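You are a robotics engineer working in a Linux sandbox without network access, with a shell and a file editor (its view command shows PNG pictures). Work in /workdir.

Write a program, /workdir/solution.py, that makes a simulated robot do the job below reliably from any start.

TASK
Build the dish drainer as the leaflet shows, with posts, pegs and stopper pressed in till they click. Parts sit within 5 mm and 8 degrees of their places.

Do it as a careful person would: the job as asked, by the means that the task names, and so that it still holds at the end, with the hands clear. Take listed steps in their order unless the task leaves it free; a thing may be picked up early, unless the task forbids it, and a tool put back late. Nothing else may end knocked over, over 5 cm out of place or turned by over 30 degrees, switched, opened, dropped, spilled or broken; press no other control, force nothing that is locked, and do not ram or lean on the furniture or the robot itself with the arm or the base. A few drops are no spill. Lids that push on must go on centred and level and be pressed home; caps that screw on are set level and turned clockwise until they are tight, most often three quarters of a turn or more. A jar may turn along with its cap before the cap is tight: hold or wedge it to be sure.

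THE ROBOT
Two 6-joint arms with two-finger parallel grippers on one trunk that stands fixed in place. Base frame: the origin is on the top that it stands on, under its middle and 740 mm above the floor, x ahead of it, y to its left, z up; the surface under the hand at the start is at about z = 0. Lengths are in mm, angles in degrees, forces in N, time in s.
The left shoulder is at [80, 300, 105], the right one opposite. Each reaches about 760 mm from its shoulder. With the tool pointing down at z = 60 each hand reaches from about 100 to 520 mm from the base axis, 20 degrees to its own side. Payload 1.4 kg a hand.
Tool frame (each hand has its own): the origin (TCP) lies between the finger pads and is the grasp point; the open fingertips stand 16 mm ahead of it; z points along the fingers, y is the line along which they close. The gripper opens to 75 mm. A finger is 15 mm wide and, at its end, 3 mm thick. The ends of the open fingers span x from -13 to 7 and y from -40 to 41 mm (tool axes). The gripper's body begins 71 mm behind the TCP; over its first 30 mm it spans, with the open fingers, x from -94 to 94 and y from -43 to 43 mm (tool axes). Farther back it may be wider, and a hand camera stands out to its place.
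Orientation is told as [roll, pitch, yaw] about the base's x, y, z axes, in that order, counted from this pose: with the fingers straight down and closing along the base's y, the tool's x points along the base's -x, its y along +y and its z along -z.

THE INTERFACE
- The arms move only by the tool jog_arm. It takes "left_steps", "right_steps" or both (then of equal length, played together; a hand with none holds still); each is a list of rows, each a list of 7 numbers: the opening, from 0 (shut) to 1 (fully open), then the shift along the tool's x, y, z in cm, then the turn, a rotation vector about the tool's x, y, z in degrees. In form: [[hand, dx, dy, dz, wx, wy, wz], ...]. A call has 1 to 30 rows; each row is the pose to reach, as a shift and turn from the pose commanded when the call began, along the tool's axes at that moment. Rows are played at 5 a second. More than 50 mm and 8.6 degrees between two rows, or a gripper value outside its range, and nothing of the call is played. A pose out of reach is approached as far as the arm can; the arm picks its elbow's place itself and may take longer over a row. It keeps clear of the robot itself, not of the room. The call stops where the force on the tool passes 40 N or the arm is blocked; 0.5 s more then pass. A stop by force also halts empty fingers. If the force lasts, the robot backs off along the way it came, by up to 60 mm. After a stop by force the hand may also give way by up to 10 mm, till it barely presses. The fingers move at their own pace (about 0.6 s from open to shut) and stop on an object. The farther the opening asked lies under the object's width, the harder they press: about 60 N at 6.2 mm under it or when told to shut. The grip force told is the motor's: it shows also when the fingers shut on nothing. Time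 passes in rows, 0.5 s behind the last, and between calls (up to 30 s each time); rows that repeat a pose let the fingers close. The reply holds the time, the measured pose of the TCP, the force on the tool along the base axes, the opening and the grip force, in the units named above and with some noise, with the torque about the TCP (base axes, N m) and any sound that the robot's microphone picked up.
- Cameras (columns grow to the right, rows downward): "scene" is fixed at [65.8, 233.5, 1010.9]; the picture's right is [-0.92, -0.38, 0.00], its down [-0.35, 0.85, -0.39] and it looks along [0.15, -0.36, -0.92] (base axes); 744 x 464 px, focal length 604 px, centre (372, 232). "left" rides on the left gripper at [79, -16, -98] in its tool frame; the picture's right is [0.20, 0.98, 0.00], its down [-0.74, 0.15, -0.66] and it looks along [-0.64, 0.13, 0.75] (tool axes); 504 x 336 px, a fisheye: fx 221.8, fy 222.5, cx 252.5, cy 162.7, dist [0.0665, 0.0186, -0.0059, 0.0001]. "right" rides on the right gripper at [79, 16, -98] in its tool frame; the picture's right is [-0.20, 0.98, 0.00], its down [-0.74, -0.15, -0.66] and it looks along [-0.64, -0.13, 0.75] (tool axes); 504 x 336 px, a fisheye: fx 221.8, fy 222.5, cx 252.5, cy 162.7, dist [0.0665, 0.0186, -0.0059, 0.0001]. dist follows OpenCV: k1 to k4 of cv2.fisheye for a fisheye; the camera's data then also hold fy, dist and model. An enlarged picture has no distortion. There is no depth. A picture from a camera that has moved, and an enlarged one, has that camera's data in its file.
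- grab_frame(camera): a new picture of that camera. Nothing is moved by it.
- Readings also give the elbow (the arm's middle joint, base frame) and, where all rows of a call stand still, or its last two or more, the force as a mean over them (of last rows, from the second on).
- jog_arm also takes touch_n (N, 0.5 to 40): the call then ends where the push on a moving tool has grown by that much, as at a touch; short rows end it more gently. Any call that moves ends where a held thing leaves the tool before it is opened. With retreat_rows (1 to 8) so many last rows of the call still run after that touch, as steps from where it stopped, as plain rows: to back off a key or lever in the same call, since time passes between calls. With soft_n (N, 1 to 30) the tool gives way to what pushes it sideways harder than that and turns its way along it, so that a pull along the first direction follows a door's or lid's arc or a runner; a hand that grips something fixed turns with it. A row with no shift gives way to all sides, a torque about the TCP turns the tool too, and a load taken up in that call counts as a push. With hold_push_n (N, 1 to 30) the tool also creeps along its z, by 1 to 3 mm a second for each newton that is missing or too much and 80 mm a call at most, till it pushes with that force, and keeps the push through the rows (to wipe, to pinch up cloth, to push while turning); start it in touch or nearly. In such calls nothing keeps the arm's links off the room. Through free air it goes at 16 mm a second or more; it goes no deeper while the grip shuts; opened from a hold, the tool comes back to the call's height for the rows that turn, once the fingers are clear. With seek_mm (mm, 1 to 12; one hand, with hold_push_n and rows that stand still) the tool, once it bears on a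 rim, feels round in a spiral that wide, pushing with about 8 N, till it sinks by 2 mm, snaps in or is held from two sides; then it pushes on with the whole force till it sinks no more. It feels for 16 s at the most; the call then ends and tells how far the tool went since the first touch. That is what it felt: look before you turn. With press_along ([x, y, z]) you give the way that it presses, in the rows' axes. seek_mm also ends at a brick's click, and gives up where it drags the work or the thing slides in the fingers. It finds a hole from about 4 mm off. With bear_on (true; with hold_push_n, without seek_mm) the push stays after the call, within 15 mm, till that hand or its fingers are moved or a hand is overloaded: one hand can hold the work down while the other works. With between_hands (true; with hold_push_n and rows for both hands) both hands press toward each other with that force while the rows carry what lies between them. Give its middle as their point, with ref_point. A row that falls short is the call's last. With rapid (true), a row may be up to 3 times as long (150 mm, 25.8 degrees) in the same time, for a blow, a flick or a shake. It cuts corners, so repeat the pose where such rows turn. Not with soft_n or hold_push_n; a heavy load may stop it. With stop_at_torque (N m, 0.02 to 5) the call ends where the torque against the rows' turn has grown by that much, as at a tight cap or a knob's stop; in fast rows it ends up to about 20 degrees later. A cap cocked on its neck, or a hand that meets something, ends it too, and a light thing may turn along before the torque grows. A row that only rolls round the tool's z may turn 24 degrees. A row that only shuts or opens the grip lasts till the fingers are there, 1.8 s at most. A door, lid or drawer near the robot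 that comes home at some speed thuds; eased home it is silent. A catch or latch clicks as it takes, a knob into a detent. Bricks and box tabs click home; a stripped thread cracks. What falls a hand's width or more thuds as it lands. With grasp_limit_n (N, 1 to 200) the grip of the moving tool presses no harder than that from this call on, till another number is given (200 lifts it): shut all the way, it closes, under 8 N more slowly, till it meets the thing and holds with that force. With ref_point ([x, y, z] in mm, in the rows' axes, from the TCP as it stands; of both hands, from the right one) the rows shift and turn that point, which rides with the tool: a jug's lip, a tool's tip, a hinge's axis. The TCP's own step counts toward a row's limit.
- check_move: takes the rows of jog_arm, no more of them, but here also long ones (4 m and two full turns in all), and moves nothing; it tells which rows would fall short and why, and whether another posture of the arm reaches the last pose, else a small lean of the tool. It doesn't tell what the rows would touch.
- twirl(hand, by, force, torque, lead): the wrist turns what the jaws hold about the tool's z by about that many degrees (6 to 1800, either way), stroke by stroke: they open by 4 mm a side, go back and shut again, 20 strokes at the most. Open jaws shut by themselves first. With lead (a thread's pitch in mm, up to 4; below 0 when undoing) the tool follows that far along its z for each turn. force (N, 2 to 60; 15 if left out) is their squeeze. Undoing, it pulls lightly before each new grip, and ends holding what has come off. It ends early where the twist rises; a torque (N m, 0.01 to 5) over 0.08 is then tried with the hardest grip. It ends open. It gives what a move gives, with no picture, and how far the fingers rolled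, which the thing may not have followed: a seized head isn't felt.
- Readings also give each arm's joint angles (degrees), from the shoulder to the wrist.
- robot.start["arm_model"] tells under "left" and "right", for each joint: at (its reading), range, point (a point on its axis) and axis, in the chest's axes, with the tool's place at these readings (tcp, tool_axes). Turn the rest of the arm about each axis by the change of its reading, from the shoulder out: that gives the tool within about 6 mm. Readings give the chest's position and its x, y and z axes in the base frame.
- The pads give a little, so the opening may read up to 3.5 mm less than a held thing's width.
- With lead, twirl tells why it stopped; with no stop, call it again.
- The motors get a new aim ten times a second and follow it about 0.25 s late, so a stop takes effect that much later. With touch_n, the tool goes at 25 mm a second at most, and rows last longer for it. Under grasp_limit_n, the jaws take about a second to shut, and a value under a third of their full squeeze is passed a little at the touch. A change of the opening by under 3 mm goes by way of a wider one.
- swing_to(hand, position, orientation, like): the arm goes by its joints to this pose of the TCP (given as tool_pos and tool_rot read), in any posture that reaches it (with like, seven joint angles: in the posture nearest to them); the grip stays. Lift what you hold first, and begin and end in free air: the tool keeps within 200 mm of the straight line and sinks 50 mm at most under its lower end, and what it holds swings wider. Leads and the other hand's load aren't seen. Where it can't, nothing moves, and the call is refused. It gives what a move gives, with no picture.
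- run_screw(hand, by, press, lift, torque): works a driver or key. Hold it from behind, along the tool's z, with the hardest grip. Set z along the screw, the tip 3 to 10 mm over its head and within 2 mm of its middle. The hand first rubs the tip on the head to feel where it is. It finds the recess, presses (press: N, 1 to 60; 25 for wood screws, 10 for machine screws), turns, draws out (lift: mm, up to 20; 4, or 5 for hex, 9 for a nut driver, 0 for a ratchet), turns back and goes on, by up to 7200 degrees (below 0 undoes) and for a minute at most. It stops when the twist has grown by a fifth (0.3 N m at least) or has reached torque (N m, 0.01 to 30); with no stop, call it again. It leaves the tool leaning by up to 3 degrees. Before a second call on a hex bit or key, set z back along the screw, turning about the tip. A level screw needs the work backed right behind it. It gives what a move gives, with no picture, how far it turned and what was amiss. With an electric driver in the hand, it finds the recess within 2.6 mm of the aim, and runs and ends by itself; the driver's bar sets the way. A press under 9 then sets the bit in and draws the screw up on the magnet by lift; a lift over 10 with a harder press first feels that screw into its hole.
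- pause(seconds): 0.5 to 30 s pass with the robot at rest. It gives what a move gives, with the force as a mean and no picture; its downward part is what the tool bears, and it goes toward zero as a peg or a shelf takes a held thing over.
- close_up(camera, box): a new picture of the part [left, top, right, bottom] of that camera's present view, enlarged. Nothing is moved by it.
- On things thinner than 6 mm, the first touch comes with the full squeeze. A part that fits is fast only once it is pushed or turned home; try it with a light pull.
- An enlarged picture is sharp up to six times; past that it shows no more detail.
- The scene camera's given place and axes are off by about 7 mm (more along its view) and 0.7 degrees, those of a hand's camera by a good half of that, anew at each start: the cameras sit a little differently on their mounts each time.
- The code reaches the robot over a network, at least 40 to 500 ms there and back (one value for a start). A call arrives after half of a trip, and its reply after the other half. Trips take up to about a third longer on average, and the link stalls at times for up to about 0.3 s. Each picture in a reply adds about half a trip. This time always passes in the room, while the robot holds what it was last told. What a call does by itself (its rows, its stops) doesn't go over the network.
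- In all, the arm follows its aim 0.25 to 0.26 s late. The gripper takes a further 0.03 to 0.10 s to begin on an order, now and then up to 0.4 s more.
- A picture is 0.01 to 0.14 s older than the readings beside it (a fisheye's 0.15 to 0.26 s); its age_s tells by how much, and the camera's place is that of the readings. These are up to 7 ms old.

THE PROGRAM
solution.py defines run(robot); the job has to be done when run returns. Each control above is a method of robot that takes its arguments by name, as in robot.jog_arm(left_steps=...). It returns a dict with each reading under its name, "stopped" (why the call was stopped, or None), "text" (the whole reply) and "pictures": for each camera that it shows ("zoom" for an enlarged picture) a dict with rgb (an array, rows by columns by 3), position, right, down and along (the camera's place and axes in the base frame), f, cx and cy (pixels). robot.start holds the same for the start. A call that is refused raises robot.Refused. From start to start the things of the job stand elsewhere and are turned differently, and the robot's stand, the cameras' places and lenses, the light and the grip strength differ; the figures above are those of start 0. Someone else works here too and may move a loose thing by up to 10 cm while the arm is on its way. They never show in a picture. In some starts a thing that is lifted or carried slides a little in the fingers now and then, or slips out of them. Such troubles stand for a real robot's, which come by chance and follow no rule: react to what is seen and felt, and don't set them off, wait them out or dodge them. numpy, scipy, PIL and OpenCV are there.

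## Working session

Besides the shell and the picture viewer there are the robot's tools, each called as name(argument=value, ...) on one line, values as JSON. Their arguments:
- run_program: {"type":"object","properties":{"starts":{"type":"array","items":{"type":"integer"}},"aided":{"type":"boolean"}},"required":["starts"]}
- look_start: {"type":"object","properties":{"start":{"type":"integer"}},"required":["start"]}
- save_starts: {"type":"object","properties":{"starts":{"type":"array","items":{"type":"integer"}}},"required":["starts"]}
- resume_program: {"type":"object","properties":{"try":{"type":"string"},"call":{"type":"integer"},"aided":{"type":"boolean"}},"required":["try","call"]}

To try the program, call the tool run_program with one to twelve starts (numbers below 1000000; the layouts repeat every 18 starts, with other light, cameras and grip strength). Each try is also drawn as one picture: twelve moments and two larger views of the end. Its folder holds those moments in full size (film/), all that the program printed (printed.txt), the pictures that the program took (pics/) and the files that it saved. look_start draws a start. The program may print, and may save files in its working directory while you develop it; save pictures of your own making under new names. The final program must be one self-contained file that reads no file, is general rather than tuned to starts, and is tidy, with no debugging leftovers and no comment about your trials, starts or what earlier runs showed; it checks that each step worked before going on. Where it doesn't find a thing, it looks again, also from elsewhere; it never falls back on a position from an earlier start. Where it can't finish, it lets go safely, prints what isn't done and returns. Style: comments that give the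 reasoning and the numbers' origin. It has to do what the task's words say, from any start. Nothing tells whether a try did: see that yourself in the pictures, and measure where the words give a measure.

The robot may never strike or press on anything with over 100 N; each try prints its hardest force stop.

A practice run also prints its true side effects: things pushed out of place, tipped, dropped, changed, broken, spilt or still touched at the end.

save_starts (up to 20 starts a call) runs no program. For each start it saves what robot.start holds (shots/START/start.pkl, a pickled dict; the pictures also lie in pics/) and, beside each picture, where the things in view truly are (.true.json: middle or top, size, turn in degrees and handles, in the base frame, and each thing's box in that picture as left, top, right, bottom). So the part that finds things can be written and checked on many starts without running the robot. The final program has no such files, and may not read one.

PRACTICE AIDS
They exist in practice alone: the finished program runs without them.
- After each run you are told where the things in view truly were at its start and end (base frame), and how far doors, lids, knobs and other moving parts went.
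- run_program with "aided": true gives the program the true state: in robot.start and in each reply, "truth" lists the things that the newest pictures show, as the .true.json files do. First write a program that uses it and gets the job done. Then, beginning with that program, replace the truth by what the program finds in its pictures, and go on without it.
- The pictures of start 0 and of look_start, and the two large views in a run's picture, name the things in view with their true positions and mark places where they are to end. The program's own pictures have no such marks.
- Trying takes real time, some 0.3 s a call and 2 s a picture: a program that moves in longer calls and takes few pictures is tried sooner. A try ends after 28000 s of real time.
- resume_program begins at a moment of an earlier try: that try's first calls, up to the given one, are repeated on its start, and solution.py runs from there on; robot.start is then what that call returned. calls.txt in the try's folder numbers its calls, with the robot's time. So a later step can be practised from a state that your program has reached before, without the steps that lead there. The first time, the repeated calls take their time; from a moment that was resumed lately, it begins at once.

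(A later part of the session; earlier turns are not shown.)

View /workdir/runs/040_start148/film.png

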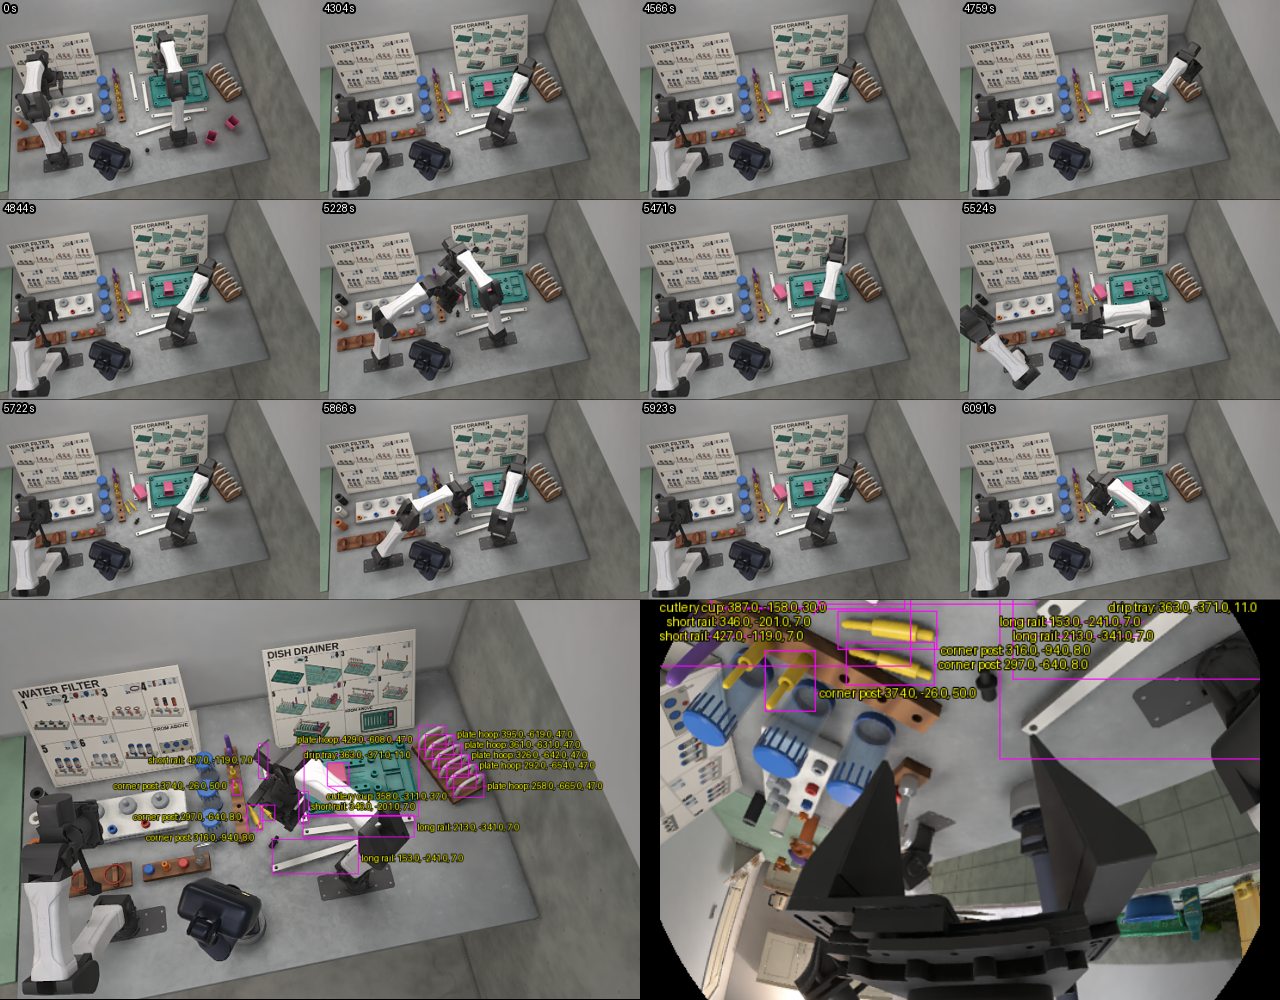

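```bash
cd /workdir && ls && wc -l src/*.py && cat tmp/harness.py && cat build.sh final.sh && cat tmp/m3.py
```

```text
build.sh
final.sh
keep
pics
runs
shots
solution.py
src
start0
tmp
   102 src/a_base.py
   449 src/b_vision.py
   180 src/c_parts.py
   108 src/d_arm.py
   386 src/e_world.py
   266 src/f_find.py
   491 src/g_plan.py
   190 src/h_hand.py
   215 src/i_look.py
   464 src/j_job.py
  2851 total


# ---- development harness (not in the final program)
import pickle, sys, types, os, time, io
np.set_printoptions(precision=2, suppress=True, linewidth=220)
_mod = types.ModuleType('sol'); sys.modules['sol'] = _mod
for _k, _v in list(globals().items()):
    if isinstance(_v, type) and _v.__module__ == __name__: _v.__module__ = 'sol'; setattr(_mod, _k, _v)
LOG = []; N = dict(calls=0, shots=0, t0=time.time(), f=None)
def log(*a):
    if N['f'] is None: N['f'] = open('log.txt', 'w')
    print('[%d %.0f]' % (N['calls'], time.time() - N['t0']), *a, file=N['f'], flush=True)
class P(pickle.Pickler):
    def persistent_id(self, o):
        if isinstance(o, Spy): return 'robot'
        if isinstance(o, Shape):
            for k, v in SHAPES.items():
                if v is o: return k
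class U(pickle.Unpickler):
    robot = None
    def persistent_load(self, k): return U.robot if k == 'robot' else SHAPES[k]
def dump(o, path):
    with open(path, 'wb') as f: P(f).dump(o)
def undump(path): return U(open(path, 'rb')).load()
class Spy:
    def __init__(s, robot): s.r = robot; s.start = robot.start; s.Refused = robot.Refused; s.rec = []
    def __getattr__(s, k):
        f = getattr(s.r, k)
        def g(**a):
            if time.time() - N['t0'] > LIMIT: raise RuntimeError('harness time limit')
            N['calls'] += 1; t = time.time(); r = f(**a)
            s.rec.append((N['calls'], k, a, {x: y for x, y in r.items() if x != 'pictures'}, time.time() - t))
            if k == 'jog_arm' and (len(a) > 1 or r['stopped']): log('  text', {x: y for x, y in a.items() if 'steps' not in x}, '|', brief(r['text']))
            return r
        return g
def brief(text):
    return ' / '.join(l for l in text.split('\n') if not l.startswith(('left_', 'right_', 'chest', 't:', 'left joints', 'right joints')))[:600]
def keep(job, shot, pic):
    N['shots'] += 1; shot.no = N['calls']; os.makedirs('st', exist_ok=True)
    b = job.world.belief; full = b.P; b.P = full.astype(np.float32)
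    small = {**pic, 'rgb': cv2.imencode('.jpg', np.asarray(pic['rgb']), [1, 98, cv2.IMWRITE_JPEG_SAMPLING_FACTOR, cv2.IMWRITE_JPEG_SAMPLING_FACTOR_444])[1]}
    if KEEP: dump((job.world, shot.name, small, shot.view.gain, shot.aim), 'st/shot%04d.pkl' % N['calls'])
    b.P = full
def show(job, shot):
    if KEEP: cv2.imwrite('st/fit%04d.jpg' % shot.no, draw(job.world, shot, 2)[..., ::-1], [1, 70])
def mark(job, name):
    os.makedirs('st', exist_ok=True); log('MARK', name); dump(job, 'st/job%04d.pkl' % N['calls'])
def overlay(view,body,T,others=(),blocked=None,s=2,img=None,col=None):
    X,tan,kind=edge_points(view,body,T,others,blocked)
    if img is None: img=cv2.resize(view.rgb,None,fx=s,fy=s,interpolation=cv2.INTER_CUBIC)
    if len(X)==0: return img
    uv,n=edge_pixels(view,T,X,tan); off,p=find_edges(view,uv,n,kind,2)
    for a,o,pp in zip(uv,off,p):
        c=col or ((0,255,0) if abs(o)<0.9 and pp>0.03 else (255,0,0))
        cv2.circle(img,tuple(np.round(((a+0.5)*s-0.5)*16).astype(int)),12,c,-1,cv2.LINE_AA,4)
    return img
def draw(world,shot,s=1):
    im=cv2.resize(np.ascontiguousarray(shot.view.rgb),None,fx=s,fy=s,interpolation=cv2.INTER_CUBIC); back=inv(shot.pose())
    for t in world.known():
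        T=back@t.pose()
        if T[2,3]>10: overlay(shot.view,Body(t.shape),T,world.hiding(shot,T,extent(t.shape),[t]),shot.blocked,s,im)
    for j in world.jars:
        cv2.polylines(im,[(shot.pixels(ring(28,j[2],at=j[:2]))*s).astype(np.int32)],True,(255,255,0))
    if world.wall: cv2.polylines(im,[(shot.pixels(np.linspace(2*world.wall[0]-world.wall[1],1.5*world.wall[1]-.5*world.wall[0],20))*s).astype(np.int32)],False,(255,255,0))
    return im
KEEP = True; LIMIT = 7500
whole_job = run
def run(robot):
    spy = Spy(robot); U.robot = spy
    try: main(spy)
    except Exception:
        import traceback; log(traceback.format_exc()); print(traceback.format_exc()[-600:])
    finally: pickle.dump(spy.rec, open('rec.pkl', 'wb'))
#!/bin/bash
# build.sh MAIN : development build with the harness and an experiment's main()
cd /workdir; cat src/*.py tmp/harness.py "$1" > solution.py; python3 -m pyflakes solution.py 2>/dev/null | head; python3 -c "import ast;ast.parse(open('solution.py').read())"
#!/bin/bash
# final.sh : the finished program, without the harness and the logging lines
cd /workdir; cat src/*.py | grep -v '# dbg$' > solution.py; python3 tmp/lint.py; python3 -c "import ast;ast.parse(open('solution.py').read())"
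grep -n "log(\|show(\|mark(\|keep(\|open(\|dbg\|pickle" solution.py; wc solution.py
def main(robot):
    whole_job(robot)
```

```bash
cd /workdir && cat src/e_world.py src/i_look.py
```

```text
# ---------------------------------------------------------------- what is known
# The joints' readings are off by degrees and the cameras by millimetres, while the holes leave
# about 2 mm. So one Kalman filter holds all unknowns (each arm's errors, the cameras' mounts,
# every thing's pose), and each picture corrects them together.

class Belief:
    def __init__(self):
        self.x, self.P = np.zeros(0), np.zeros((0, 0))

    def add(self, cov, mean=0.0):
        """New unknowns; returns their indices."""
        own = len(self.x) + np.arange(len(cov))
        self.x, self.P = np.r_[self.x, mean + np.zeros(len(cov))], block_diag(self.P, cov)
        return own

    def fade(self, own, keep, cov):
        """Keeps a share of what is known about these unknowns and adds doubt."""
        self.x[own] *= keep
        self.P[own] *= np.reshape(keep, (-1, 1))
        self.P[:, own] *= keep
        self.P[np.ix_(own, own)] += cov

    def slope(self, model, used, x):
        """The pose that `model` gives for x, and how it moves with each of the unknowns used."""
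        T, J = model(x), np.zeros((6, len(x)))
        for i in used:
            y = x.copy()
            y[i] += 1e-5
            J[:, i] = twist(T, model(y)) / 1e-5
        return T, J

    def update(self, model, used, fit):
        """Takes in a fit of the pose that `model` predicts; iterated, as first guesses are far off."""
        # Lens and shape models are good to about 0.15 mm and 0.05 degrees, however many edges match.
        thin = np.linalg.inv(np.eye(6) + fit.info @ spread(0.15, 0.05))
        info, pull, x = thin @ fit.info, thin @ fit.pull, self.x
        for _ in range(4):
            T, J = self.slope(model, used, x)
            gain = self.P @ J.T @ np.linalg.inv(np.eye(6) + info @ J @ self.P @ J.T)
            last, x = x, self.x + gain @ (pull - info @ (twist(fit.T, T) + J @ (self.x - x)))
            if np.abs(J @ (x - last) * [1, 1, 1, 200, 200, 200]).max() < 1.0:
                break
        P = self.P - gain @ info @ J @ self.P
        self.x, self.P = x, (P + P.T) / 2


class Thing:
    """Sits at `local` in its parent's frame (the base frame without one), nudged by six unknowns."""

    def __init__(self, belief, kind, parent=None, local=None, cov=np.eye(6)):
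        self.belief, self.kind = belief, kind
        self.own = belief.add(cov)
        self.parent, self.local = parent, local
        self.hint = 0.0, None  # while it is sought: how likely a place is, and the place
        self.last = None       # its pose when it was lost; from then on it may lie in any way
        self.leads, self.shots = [], []  # the poses in which it may lie, and the pictures that suggest them
        self.home = False      # it sits in its seat and needs nothing more
        self.given_up = False  # a whole search didn't find it

    def put(self, parent, local, cov):
        self.parent, self.local = parent, local
        self.belief.fade(self.own, 0.0, 0.0)
        self.loosen(cov)

    def loosen(self, cov):
        """Adds doubt. A round part's spin can't be seen and doesn't matter, so it is held still."""
        free = np.r_[np.ones(5), self.kind not in PLUGGED]
        self.belief.fade(self.own, 1.0, cov * np.outer(free, free))

    def lose(self):
        self.last = self.pose()
        self.hint, self.leads, self.shots = (0.1, self.middle(self.last) * [1, 1, 0]), [], []
        self.parent, self.local, self.home = None, None, False

    def middle(self, T):
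        return apply(T, np.vstack(self.shape.pieces)).mean(0)

    @property
    def shape(self):
        state = 'sunk ' if isinstance(self.parent, Thing) else ''
        if self.parent is None and self.known:
            state = 'laid ' if self.local[2, 2] > 0.7 else 'rolled ' if self.local[2, 1] > 0.7 else ''
        return SHAPES.get(state + self.kind, SHAPES[self.kind])

    @property
    def astray(self):
        return self.last is not None and self.kind in FALLEN

    @property
    def known(self):
        return self.local is not None and (not isinstance(self.parent, Thing) or self.parent.known)

    def relative(self, x=None):
        return nudged(self.local, (self.belief.x if x is None else x)[self.own])

    def pose(self, x=None):
        return self.relative(x) if self.parent is None else self.parent.pose(x) @ self.relative(x)

    def unknowns(self):
        return self.own if self.parent is None else np.r_[self.own, self.parent.unknowns()]


def level(cov, T):
    """A covariance meant for an upright thing, for one that lies as T."""
    return moved_to(cov, pose(R=T[:3, :3].T))


class Arm:
    """An arm's readings and its errors. True angles = read angles + offset + sag + play + slack."""

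    # Degrees, as hand pictures of the tray show them. Sag is per 100 mm of the hand's lever; play
    # counts against the last motion; slack is what is left over and changes with every move.
    OFFSET = [1.0, 1.0, 1.2, 2.0, 2.0, 2.0]
    SAG, SAG_DOUBT = [0, 0.05, 0.05, 0.8, 0.9, 0.2], [0.01, 0.15, 0.25, 0.4, 0.4, 0.3]
    PLAY, PLAY_DOUBT = [-0.13, 0, 0, -0.03, -0.08, -0.05], [0.06, 0.03, 0.03, 0.05, 0.05, 0.04]
    SLACK = [0.08, 0.04, 0.04, 0.07, 0.07, 0.09]

    def __init__(self, belief, name, start):
        self.belief, self.name, self.base = belief, name, BASES[name]
        self.side = np.sign(self.base[1])
        doubts = np.radians(self.OFFSET + self.SAG_DOUBT + self.PLAY_DOUBT + self.SLACK)
        self.own = belief.add(np.diag(doubts ** 2), np.radians([0] * 6 + self.SAG + self.PLAY + [0] * 6))
        self.way = np.zeros(6)  # -1 to 1: on which side each joint's play is taken up
        self.read = read_pose(start, name)
        self.q = angles(self.base, self.read)
        self.lever = self.levers(self.q)
        self.opening = start[name + '_grip_width']
        mount = inv(self.read) @ View.placed(start['pictures'][name])
        self.camera = Thing(belief, 'camera', self, mount, spread(3.0, 0.4))
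        self.held = None

    def levers(self, q):
        frames = links(self.base, q)
        weight_at = frames[6][..., :3, 3] - 120 * frames[6][..., :3, 2]
        return np.stack([np.cross(F[..., :3, axis], weight_at - F[..., :3, 3])[..., 2]
                         for F, (_, axis) in zip(frames, CHAIN)], -1) / -100

    def error(self, lever, way, x=None):
        offset, sag, play, slack = (self.belief.x if x is None else x)[self.own].reshape(4, 6)
        return offset + sag * lever + play * way + slack

    def true_angles(self, x=None):
        return self.q + self.error(self.lever, self.way, x)

    def reading_for(self, q, way=0.0):
        """What the joints read when they truly stand at q."""
        return q - self.error(self.levers(q - self.belief.x[self.own[:6]]), way)

    def pose(self, x=None):
        return links(self.base, self.true_angles(x))[6]

    def unknowns(self):
        return self.own

    def pass_through(self, q):
        travel = np.degrees(np.abs(q - self.q))
        self.way = np.clip(self.way + np.degrees(q - self.q) / 0.15, -1, 1)
        keep = np.exp(-travel / 3)
        self.belief.fade(self.own[18:], keep, np.diag(np.radians(self.SLACK) ** 2 * (1 - keep ** 2)))
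        # The offsets themselves differ a little from posture to posture.
        self.belief.fade(self.own[:6], 1.0, np.diag(np.radians(0.06) ** 2 * travel / 60))
        self.q = q

    def set_slack(self, degrees):
        """Starts the slack anew: wide while a touch may bend the arm, narrow afterwards."""
        self.belief.fade(self.own[18:], 0.0, np.diag(np.radians(degrees) ** 2))

    def absorb(self, read):
        self.read = read
        self.pass_through(angles(self.base, read))
        self.lever = self.levers(self.q)

    def balls(self, q, opening):
        """The hand's balls and the links' balls at true angles q."""
        frames = links(self.base, q)
        hand = carried(frames[6], np.vstack([finger_balls(opening), palm_balls(opening, self.side)]))
        return hand, np.concatenate([carried(frames[k], b) for k, b in LINK_BALLS.items()], -2)

    def load(self):
        """The held part's balls in the tool's frame."""
        return carried(self.held.relative(), part_balls(self.held.kind)) if self.held else np.zeros((0, 4))

    def bulk(self, q, loaded=True):
        """The whole arm as a few big balls."""
        frames, half = links(self.base, q), self.opening / 2
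        hand = [palm_balls(self.opening, self.side), [(-3, 0, 0, half + 16), (-15, 0, -32, half + 28)]]
        return np.concatenate([carried(frames[6], np.vstack(hand + [self.load()] * loaded))]
                              + [carried(frames[k], b) for k, b in LINK_BALLS.items()], -2)


class Shot:
    """A picture, its camera, and where the robot itself is in the way. Good until that camera moves."""

    def __init__(self, world, name, pic, whole=None):
        self.name, self.pic, self.view = name, pic, View(pic, whole and whole.view.gain)
        self.arm = world.arms.get(name)
        self.camera = self.arm.camera if self.arm else world.scene
        self.aim = inv(whole.view.given) @ self.view.given if whole else np.eye(4)
        mask = np.zeros((self.view.h, self.view.w), np.uint8)
        back = inv(self.pose())
        for arm in world.arms.values():
            hand, limbs = arm.balls(arm.true_angles(), arm.opening)
            if arm is self.arm:
                fingers = Shape('black', finger_pieces(arm.opening) + [block(48, 75, -100, -62, at=(-42, 0))])
                for _, _, uv in silhouettes(self.view, fingers, back @ arm.pose()):
                    cv2.fillPoly(mask, [uv], 1, shift=4)
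                    cv2.polylines(mask, [uv], True, 1, int(self.view.f[0] / 60), shift=4)
            balls = carried(back, limbs[:6] if arm is self.arm else np.vstack([hand, limbs]))
            balls = balls[balls[:, 2] > balls[:, 3]]
            far = balls[:, 2] if self.view.dist is None else np.linalg.norm(balls[:, :3], axis=1)
            radii = self.view.f[0] * (balls[:, 3] + 4) / far
            for uv, r in zip(np.clip(self.view.project(balls[:, :3]), -4000, 4000), radii):
                cv2.circle(mask, (int(uv[0]), int(uv[1])), int(r + 1), 1, -1)
        self.blocked = mask > 0

    def fill_from(self, earlier):
        """Fills in what the arms hide now from an earlier picture of the same fixed camera."""
        now, then = (np.minimum(cv2.distanceTransform((~s.blocked).astype(np.uint8), cv2.DIST_L2, 3), 30)
                     for s in (self, earlier))
        both = (now >= 30) & (then >= 30)
        old = earlier.view.rgb * self.view.rgb[both].mean(0) / earlier.view.rgb[both].mean(0)
        share = cv2.blur((then > now).astype(np.float32), (5, 5))[..., None]
        rgb = np.clip(share * old + (1 - share) * self.view.rgb, 0, 255).astype(np.uint8)
        self.view, self.blocked = View({**self.pic, 'rgb': rgb}), self.blocked & earlier.blocked
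        return self

    def frozen(self):
        """A copy that stays good after the camera has moved."""
        kept = copy.copy(self)
        kept.camera = Thing(Belief(), 'camera', None, self.camera.pose())
        return kept

    def pose(self, x=None):
        return self.camera.pose(x) @ self.aim

    def pixels(self, points):
        return self.view.project(apply(inv(self.pose()), points))

    def shows(self, points):
        """Which points lie in the picture, with no arm in front."""
        uv = self.pixels(points)
        ahead = apply(inv(self.pose()), points)[..., 2] > 10
        px = np.clip(uv, 0, [self.view.w - 1, self.view.h - 1]).astype(int)
        return ahead & self.view.inside(uv) & ~self.blocked[px[..., 1], px[..., 0]]

    def on_level(self, uv, z):
        """Where the rays through these pixels meet the height z."""
        C = self.pose()
        d = self.view.rays(uv) @ C[:3, :3].T
        return C[:3, 3] + d * ((z - C[2, 3]) / np.minimum(d[..., 2:], -0.05))


KIT = {'tray': 1, 'leaflet': 1, 'holder': 1, 'rack': 1, 'long rail': 2, 'short rail': 2, 'cup': 2, 'stopper': 1,
       'hoop': 6, 'post': 4, 'peg': 2}


class World:
    def __init__(self, start):
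        self.belief = Belief()
        self.arms = {name: Arm(self.belief, name, start) for name in BASES}
        self.scene = Thing(self.belief, 'camera', None, View.placed(start['pictures']['scene']), spread((6, 6, 9), 0.7))
        self.things = [Thing(self.belief, kind) for kind, count in KIT.items() for _ in range(count)]
        self.tray, self.leaflet, self.holder, self.rack = self.things[:4]
        for part, place in zip(self.all('post') + self.all('peg'), HOLDER_PLACES[1:]):
            part.put(self.holder, place, IN_HOLE[part.kind])
        for part, place in zip(self.all('hoop'), RACK_PLACES):
            part.put(self.rack, place, IN_HOLE[part.kind])
        # The jars and the wall are kept as rays of the scene camera, so that they follow its corrections.
        self.jar_rays, self.wall_rays = [], []

    def rays_to(self, points):
        return list(apply(inv(self.scene.pose()), np.reshape(points, (-1, 3))))

    def on_rays(self, rays, z):
        C = self.scene.pose()
        return [C[:3, 3] + d * (z - C[2, 3]) / d[2] for d in np.reshape(rays, (-1, 3)) @ C[:3, :3].T]

    @property
    def jars(self):
        return self.on_rays(self.jar_rays, JAR_LID)

    @property
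    def wall(self):
        """Two points on the foot of the wall that bounds the table on the right, if it was seen."""
        return self.on_rays(self.wall_rays, 0.0)

    def standing(self, but=()):
        """The kind, shape and pose of all that is known to stand about, the jars included."""
        return ([(t.kind, t.shape, t.pose()) for t in self.known() if t not in but]
                + [('jar', SHAPES['jar'], flat(x, y)) for x, y, _ in self.jars])

    def right_edge(self):
        return np.mean(self.wall, 0)[1] if self.wall else -740.0

    def all(self, kind):
        return [t for t in self.things if t.kind == kind]

    def known(self):
        return [t for t in self.things if t.known]

    def loose(self):
        """The things that stand on the table by themselves, or are to be sought there."""
        return [t for t in self.things if t.parent is None]

    def standing_in(self, thing):
        return [t for t in self.things if t.parent is thing]

    def other(self, arm):
        return next(a for a in self.arms.values() if a is not arm)

    def free_places(self, part):
        """The places in the tray, the rack or the holder that fit this part and are empty."""
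        places = [(self.tray, seat) for kind, seat in SEATS if kind == part.kind]
        places += [(self.rack, seat) for seat in RACK_PLACES if part.kind == 'hoop']
        places += [(self.holder, seat) for seat in HOLDER_PLACES if part.kind in PLUGGED]
        return [(board, seat) for board, seat in places if board.known and self.occupant(board, seat) is None]

    def occupant(self, board, seat):
        return next((t for t in self.standing_in(board) if gap(t.local, seat)[0] < 1), None)

    def done(self, seat):
        part = self.occupant(self.tray, seat)
        return part is not None and part.home

    def left_edge(self):
        """Where the neighbouring kit begins."""
        return min([jar[1] for jar in self.jars] + [570]) + 30

    def absorb(self, reply):
        for name, arm in self.arms.items():
            arm.absorb(read_pose(reply, name))
            arm.opening = reply[name + '_grip_width']

    def doubt(self, arm, q, thing):
        """By how many mm the thing's place would be unsure, seen from the hand in posture q."""
        lever = arm.levers(q)
        reading = q - arm.error(lever, 0.0)
        _, J = self.belief.slope(lambda x: inv(links(arm.base, reading + arm.error(lever, 0.0, x))[6]) @ thing.pose(x),
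                                 np.union1d(arm.own, thing.unknowns()), self.belief.x)
        return math.sqrt(np.trace(J[:3] @ self.belief.P @ J[:3].T))

    def hiding(self, shot, T, size, but=()):
        """Silhouettes of the things that may hide or border something of that size at camera-frame pose T."""
        back, layers = inv(shot.pose()), []
        for kind, shape, there in self.standing(but):
            S = back @ there
            apart = math.acos(min(float(unit(S[:3, 3]) @ unit(T[:3, 3])), 1.0))
            reach = size / np.linalg.norm(T[:3, 3]) + extent(shape) / np.linalg.norm(S[:3, 3])
            if kind != 'leaflet' and apart < reach:
                layers.append((shape.colour, silhouettes(shot.view, shape, S)))
        return layers

    def match(self, shot, thing, extra=0.0, along=(), cov=None):
        """Fits a thing, and the things `along` with it, near where it is believed to be."""
        prior = inv(shot.pose()) @ thing.pose()
        body = Body(thing.shape, *[(t.shape, inv(thing.pose()) @ t.pose()) for t in along])
        others = self.hiding(shot, prior, extent(thing.shape), [thing, *along])
        if cov is None:
            _, J = self.belief.slope(*self.model(shot, thing), self.belief.x)
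            cov = J @ self.belief.P @ J.T + spread(0.2, 0.1) + extra
        return locate(shot.view, body, prior, cov, others, shot.blocked)

    @staticmethod
    def model(shot, thing):
        return (lambda x: inv(shot.pose(x)) @ thing.pose(x)), np.union1d(shot.camera.unknowns(), thing.unknowns())

    def accept(self, shot, thing, fit):
        self.belief.update(*self.model(shot, thing), fit)

    def calibrate(self, shot):
        """The fingers' outline tells how the camera sits on the hand."""
        arm = shot.arm
        prior, J = self.belief.slope(*self.model(shot, arm), self.belief.x)
        below = np.zeros_like(shot.blocked)
        below[int(0.68 * shot.view.h):] = True  # there the fingers merge with the gripper's body
        fit = locate(shot.view, Body(Shape('black', finger_pieces(arm.opening))), prior,
                     J @ self.belief.P @ J.T, (), below)
        if fit.share > 0.5:
            self.accept(shot, arm, fit)
        return fit


def extent(shape):
    return max(float(np.linalg.norm(piece, axis=1).max()) for piece in shape.pieces)


# ---------------------------------------------------------------- looking

NUDGED = spread((1.5, 1.5, 0.1), (0.05, 0.05, 0.5))  # how far a thing shifts as it is worked on
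STRAYED = spread((7, 7, 2), (0.5, 0.5, 4))           # how far round its place a picture is searched
GRIPPED = spread((0.9, 0.4, 1.1), (2.0, 0.6, 0.6))   # a part in the fingers, in the tool's axes
SLID = spread((4, 1, 5), (3, 8, 2))                  # the same, if it has slid


def in_hand(cov, part):
    """A covariance along the tool's axes, for the part that the tool holds. The pads keep a rail from rolling."""
    firm = np.diag([1, 1, 1, 0.25 if part.kind in RAILS else 1, 1, 1])
    return moved_to(firm @ cov @ firm, inv(part.relative()))


class Lookout:
    """Takes pictures, moves the hands' cameras to good views, and keeps the belief up to date."""

    def __init__(self, robot):
        self.robot, self.world = robot, World(robot.start)
        self.hands = {name: Hand(robot, self.world, name) for name in BASES}
        self.views = 0  # seeds the choice of views, so that a second look comes from elsewhere

    def other(self, hand):
        return next(h for h in self.hands.values() if h is not hand)

    def park(self, hand, heading=None, way=None):
        """Draws a hand in, clear of the other arm and of the `way` that one is about to go."""
        postures = self.world.other(hand.arm).true_angles()[None] if way is None else way
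        try:
            hand.travel(parking(self.world, hand.arm, heading, postures), rest=0)
        except Trouble:  # it stays where it is, and the other arm's routes go round it
            log(' park failed', sys.exc_info()[1])  # dbg
            pass

    def go(self, hand, q):
        """Travels to a posture. The other arm steps out of the way, unless it holds something."""
        arm, other = hand.arm, self.other(hand)
        way = np.linspace(arm.true_angles(), q, 5)
        if not other.arm.held and arm_gap(other.arm, other.arm.true_angles()[None], arm, way)[0] < 70:
            self.park(other, way=way)
        hand.travel(q)

    def draw_near(self, hand, goal, thing):
        """Travels to the tool pose goal() by that thing; if that is tight for what is known, with a look from above first."""
        arm = hand.arm
        q = angles(arm.base, goal())
        doubt = self.world.doubt(arm, q, thing)
        room, opening = Room(self.world, arm, other_arm=False), max(hand.grip, arm.opening)
        log(' near', round(doubt, 1), round(room.gaps(q[None], opening, arm.load()).min(), 1))  # dbg
        if room.gaps(q[None], opening, arm.load()).min() < 4 * doubt - 3:
            self.go(hand, room.way_up(q, 45, opening)[-1])
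            self.correct(self.look(hand.name))
        self.go(hand, angles(arm.base, goal()))

    def look(self, camera):
        pic = self.robot.grab_frame(camera=camera)['pictures'][camera]
        shot = Shot(self.world, camera, pic)
        keep(self, shot, pic)  # dbg
        return shot

    def zoom(self, shot, point, size):
        """A close-up of a picture just taken, which shows `size` mm round that point."""
        half = max(size * shot.view.f[0] / np.linalg.norm(point - shot.pose()[:3, 3]), 35)
        middle = np.clip(shot.pixels(point), half, [shot.view.w - half, shot.view.h - half])
        box = [int(v) for v in np.r_[middle - half, middle + half]]
        pic = self.robot.close_up(camera=shot.name, box=box)['pictures']['zoom']
        close = Shot(self.world, shot.name, pic, shot)
        keep(self, close, pic)  # dbg
        return close

    def view(self, point, distance=380.0, hands=None, unlike=None):
        """A picture of that point from whichever free hand gets the better view; None if neither gets there."""
        self.views += 1
        options = [(vantage(self.world, hand.arm, point, self.views, distance, unlike), hand)
                   for hand in hands or self.hands.values() if not hand.arm.held]
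        for _, q, hand in sorted([(*found, hand) for found, hand in options if found], key=lambda option: option[0]):
            try:
                self.go(hand, q)
                if hand.grip < 75:  # out of the picture's middle
                    hand.fingers(75.0)
                return self.look(hand.name)
            except Trouble:
                log(' view failed', sys.exc_info()[1])  # dbg
                continue
        return None

    def observe(self, shot, thing, wider=None, along=(), least=0.45):
        """Corrects the belief by the thing's edges; `wider` is how far it may have strayed meanwhile."""
        world = self.world
        fit = world.match(shot, thing, along=along)
        if wider is not None and (fit.share < 0.75 or thing.kind in RAILS):
            other = world.match(shot, thing, wider, along)
            # A rail that has shifted lengthwise still matches in all but its ends.
            needed = 0.05 if thing.kind in RAILS else 0.12
            if other.share > max(fit.share + needed, least) and other.count > max(fit.count + 3, 14) and other.surprise < 20:
                log('  WIDER', thing.kind, round(fit.share, 2), fit.count)  # dbg
                thing.loosen(wider)
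                fit = other
        before = inv(shot.pose()) @ thing.pose()  # dbg
        if fit.shows(least):
            world.accept(shot, thing, fit)
        log('  see', shot.name, thing.kind, round(fit.share, 2), fit.count, twist(before, fit.T) * [1, 1, 1, 57, 57, 57], thing.pose()[:3, 3], fit.shows(least))  # dbg
        return fit

    def observe_loose(self, shot, thing, least=0.45):
        """The same for a thing on the table, with what stands in it."""
        return self.observe(shot, thing, level(STRAYED, thing.pose()), self.world.standing_in(thing), least)

    def in_sight(self, shot, thing):
        corners = np.vstack(thing.shape.pieces)
        return shot.shows(apply(thing.pose(), np.vstack([corners, (corners + corners.mean(0)) / 2]))).mean()

    def landmarks(self, shot, least):
        """The things on the table of which the picture should show that share."""
        return [t for t in self.world.loose() if t.known and t is not self.world.leaflet and self.in_sight(shot, t) > least]

    def correct(self, shot, but=None):
        """Corrects the camera's arm, and the things, by all that is in sight."""
        for thing in self.landmarks(shot, 0.4):
            if thing is not but:
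                self.observe(shot, thing, along=self.world.standing_in(thing), least=0.5)

    def review(self, shot, but=(), reach=2000.0):
        """Notices which of the things within reach of the camera have been moved."""
        for thing in self.landmarks(shot, 0.6):
            if thing not in but and gap(thing.pose(), shot.pose())[0] < reach:
                fit = self.world.match(shot, thing, along=self.world.standing_in(thing))
                if fit.share < 0.6: log('  review', shot.name, thing.kind, round(fit.share, 2), fit.total)  # dbg
                if fit.share < 0.45 and self.observe_loose(shot, thing, 0.6).denies():
                    log('  LOST', thing.kind)  # dbg
                    thing.lose()

    def missing(self):
        return [t for t in self.world.loose() if not t.known and not t.given_up]

    def take_stock(self, shot):
        """Corrects the known things by this picture, and looks for the others in it."""
        world, failed = self.world, set()
        self.correct(shot)
        find_jars(world, shot)
        for thing in self.missing():
            # The leaflet is found by the tray, and its pictures could pass for the smaller parts.
            needs = {'leaflet': world.tray, 'stopper': world.leaflet, 'short rail': world.leaflet}.get(thing.kind)
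            if thing.astray:
                search_stray(world, shot, thing)
            elif needs not in self.missing() and thing.kind not in failed and not search(world, shot, thing):
                failed.add(thing.kind)
        show(self, shot)  # dbg

    def overview(self, scene=None):
        """A scene picture of the whole table: the arms step aside twice."""
        for headings in ({'left': 40, 'right': 70}, {'right': -50, 'left': -10}):
            for name, heading in headings.items():
                self.park(self.hands[name], heading)
            shot = self.look('scene')
            scene = shot.fill_from(scene) if scene else shot
        return scene

    def least_seen(self, sought, doubt):
        """The middle of the piece of table where the sought thing most likely is, given what was seen of each."""
        world, x, y = self.world, GRID[..., 0], GRID[..., 1]
        free = (x > -40) & (x < 560) & (y > world.right_edge() + 10) & (y < min([jar[1] for jar in world.jars] + [380]))
        likely = 0.02 + (sought.last is not None and np.exp(-((GRID - sought.last[:2, 3]) ** 2).sum(-1) / 150 ** 2))
        things = [] if sought.astray else world.known()  # a dropped part may lie on other things
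        solids = FEET['left'] + FEET['right'] + MAST + [s for t in things for s in placed(t.kind, t.pose())]
        free[free] = solid_gaps(np.c_[GRID[free], np.full(free.sum(), 10.0), np.zeros(free.sum())], solids) > 5
        blurred = cv2.GaussianBlur(doubt * free * likely, (0, 0), 40 / CELL)
        return np.r_[GRID[np.unravel_index((blurred * free).argmax(), x.shape)], 10]

    def look_round(self, scene):
        """Takes stock in a scene picture, then looks from above at hints, or where least was seen, till nothing is missing."""
        world, doubt, shot = self.world, np.ones(GRID.shape[:2]), scene
        for turn in range(20):
            if shot:
                strays = [t for t in self.missing() if t.astray]
                self.take_stock(shot)
                close = 1.0 if shot is scene else np.linalg.norm(GRID - shot.pose()[:2, 3], axis=-1) < 330
                doubt *= 1 - (0.6 if strays else 0.9) * close * from_above(shot, unexplained(world, shot), 10)
            world.leaflet.given_up |= turn == 8  # it is then kept clear of wherever it could be
            if not self.missing():
                return
            sought = max(self.missing(), key=lambda t: t.hint[0])
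            if sought.hint[1] is not None and turn % 3 != 2:
                at, sought.hint = sought.hint[1], (0.0, None)
            else:
                at = self.least_seen(sought, doubt)
            log(' look at', at, [t.kind for t in self.missing()])  # dbg
            doubt *= 1 - 0.6 * (np.linalg.norm(GRID - at[:2], axis=-1) < 70)
            shot = self.view(at, 280.0 if sought.astray and sought.kind != 'long rail' else 380.0,
                             unlike=sought.shots[0].pose()[:3, 3] if sought.shots else None)
        lost = self.missing()
        for thing in lost:
            thing.given_up = True
        raise Trouble('not found: ' + ', '.join(t.kind for t in lost))

    def survey(self):
        world = self.world
        for name in BASES:
            world.calibrate(Shot(world, name, self.robot.start['pictures'][name]))
        scene = Shot(world, 'scene', self.robot.start['pictures']['scene'])
        find_jars(world, scene)
        find_wall(world, scene)
        for hand in self.hands.values():  # up, before anything is known of what stands round the hands
            hand.rise(190)
        scene = self.overview(scene)
        find_jars(world, scene)
        find_wall(world, scene)
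        self.look_round(scene)
        # Each arm's errors are learnt from a safe height before it goes down.
        for name, thing in (('left', world.holder), ('right', world.tray)):
            shot = self.view(thing.pose()[:3, 3] - [30, 0, 0], hands=[self.hands[name]])
            if shot:
                self.take_stock(shot)
```

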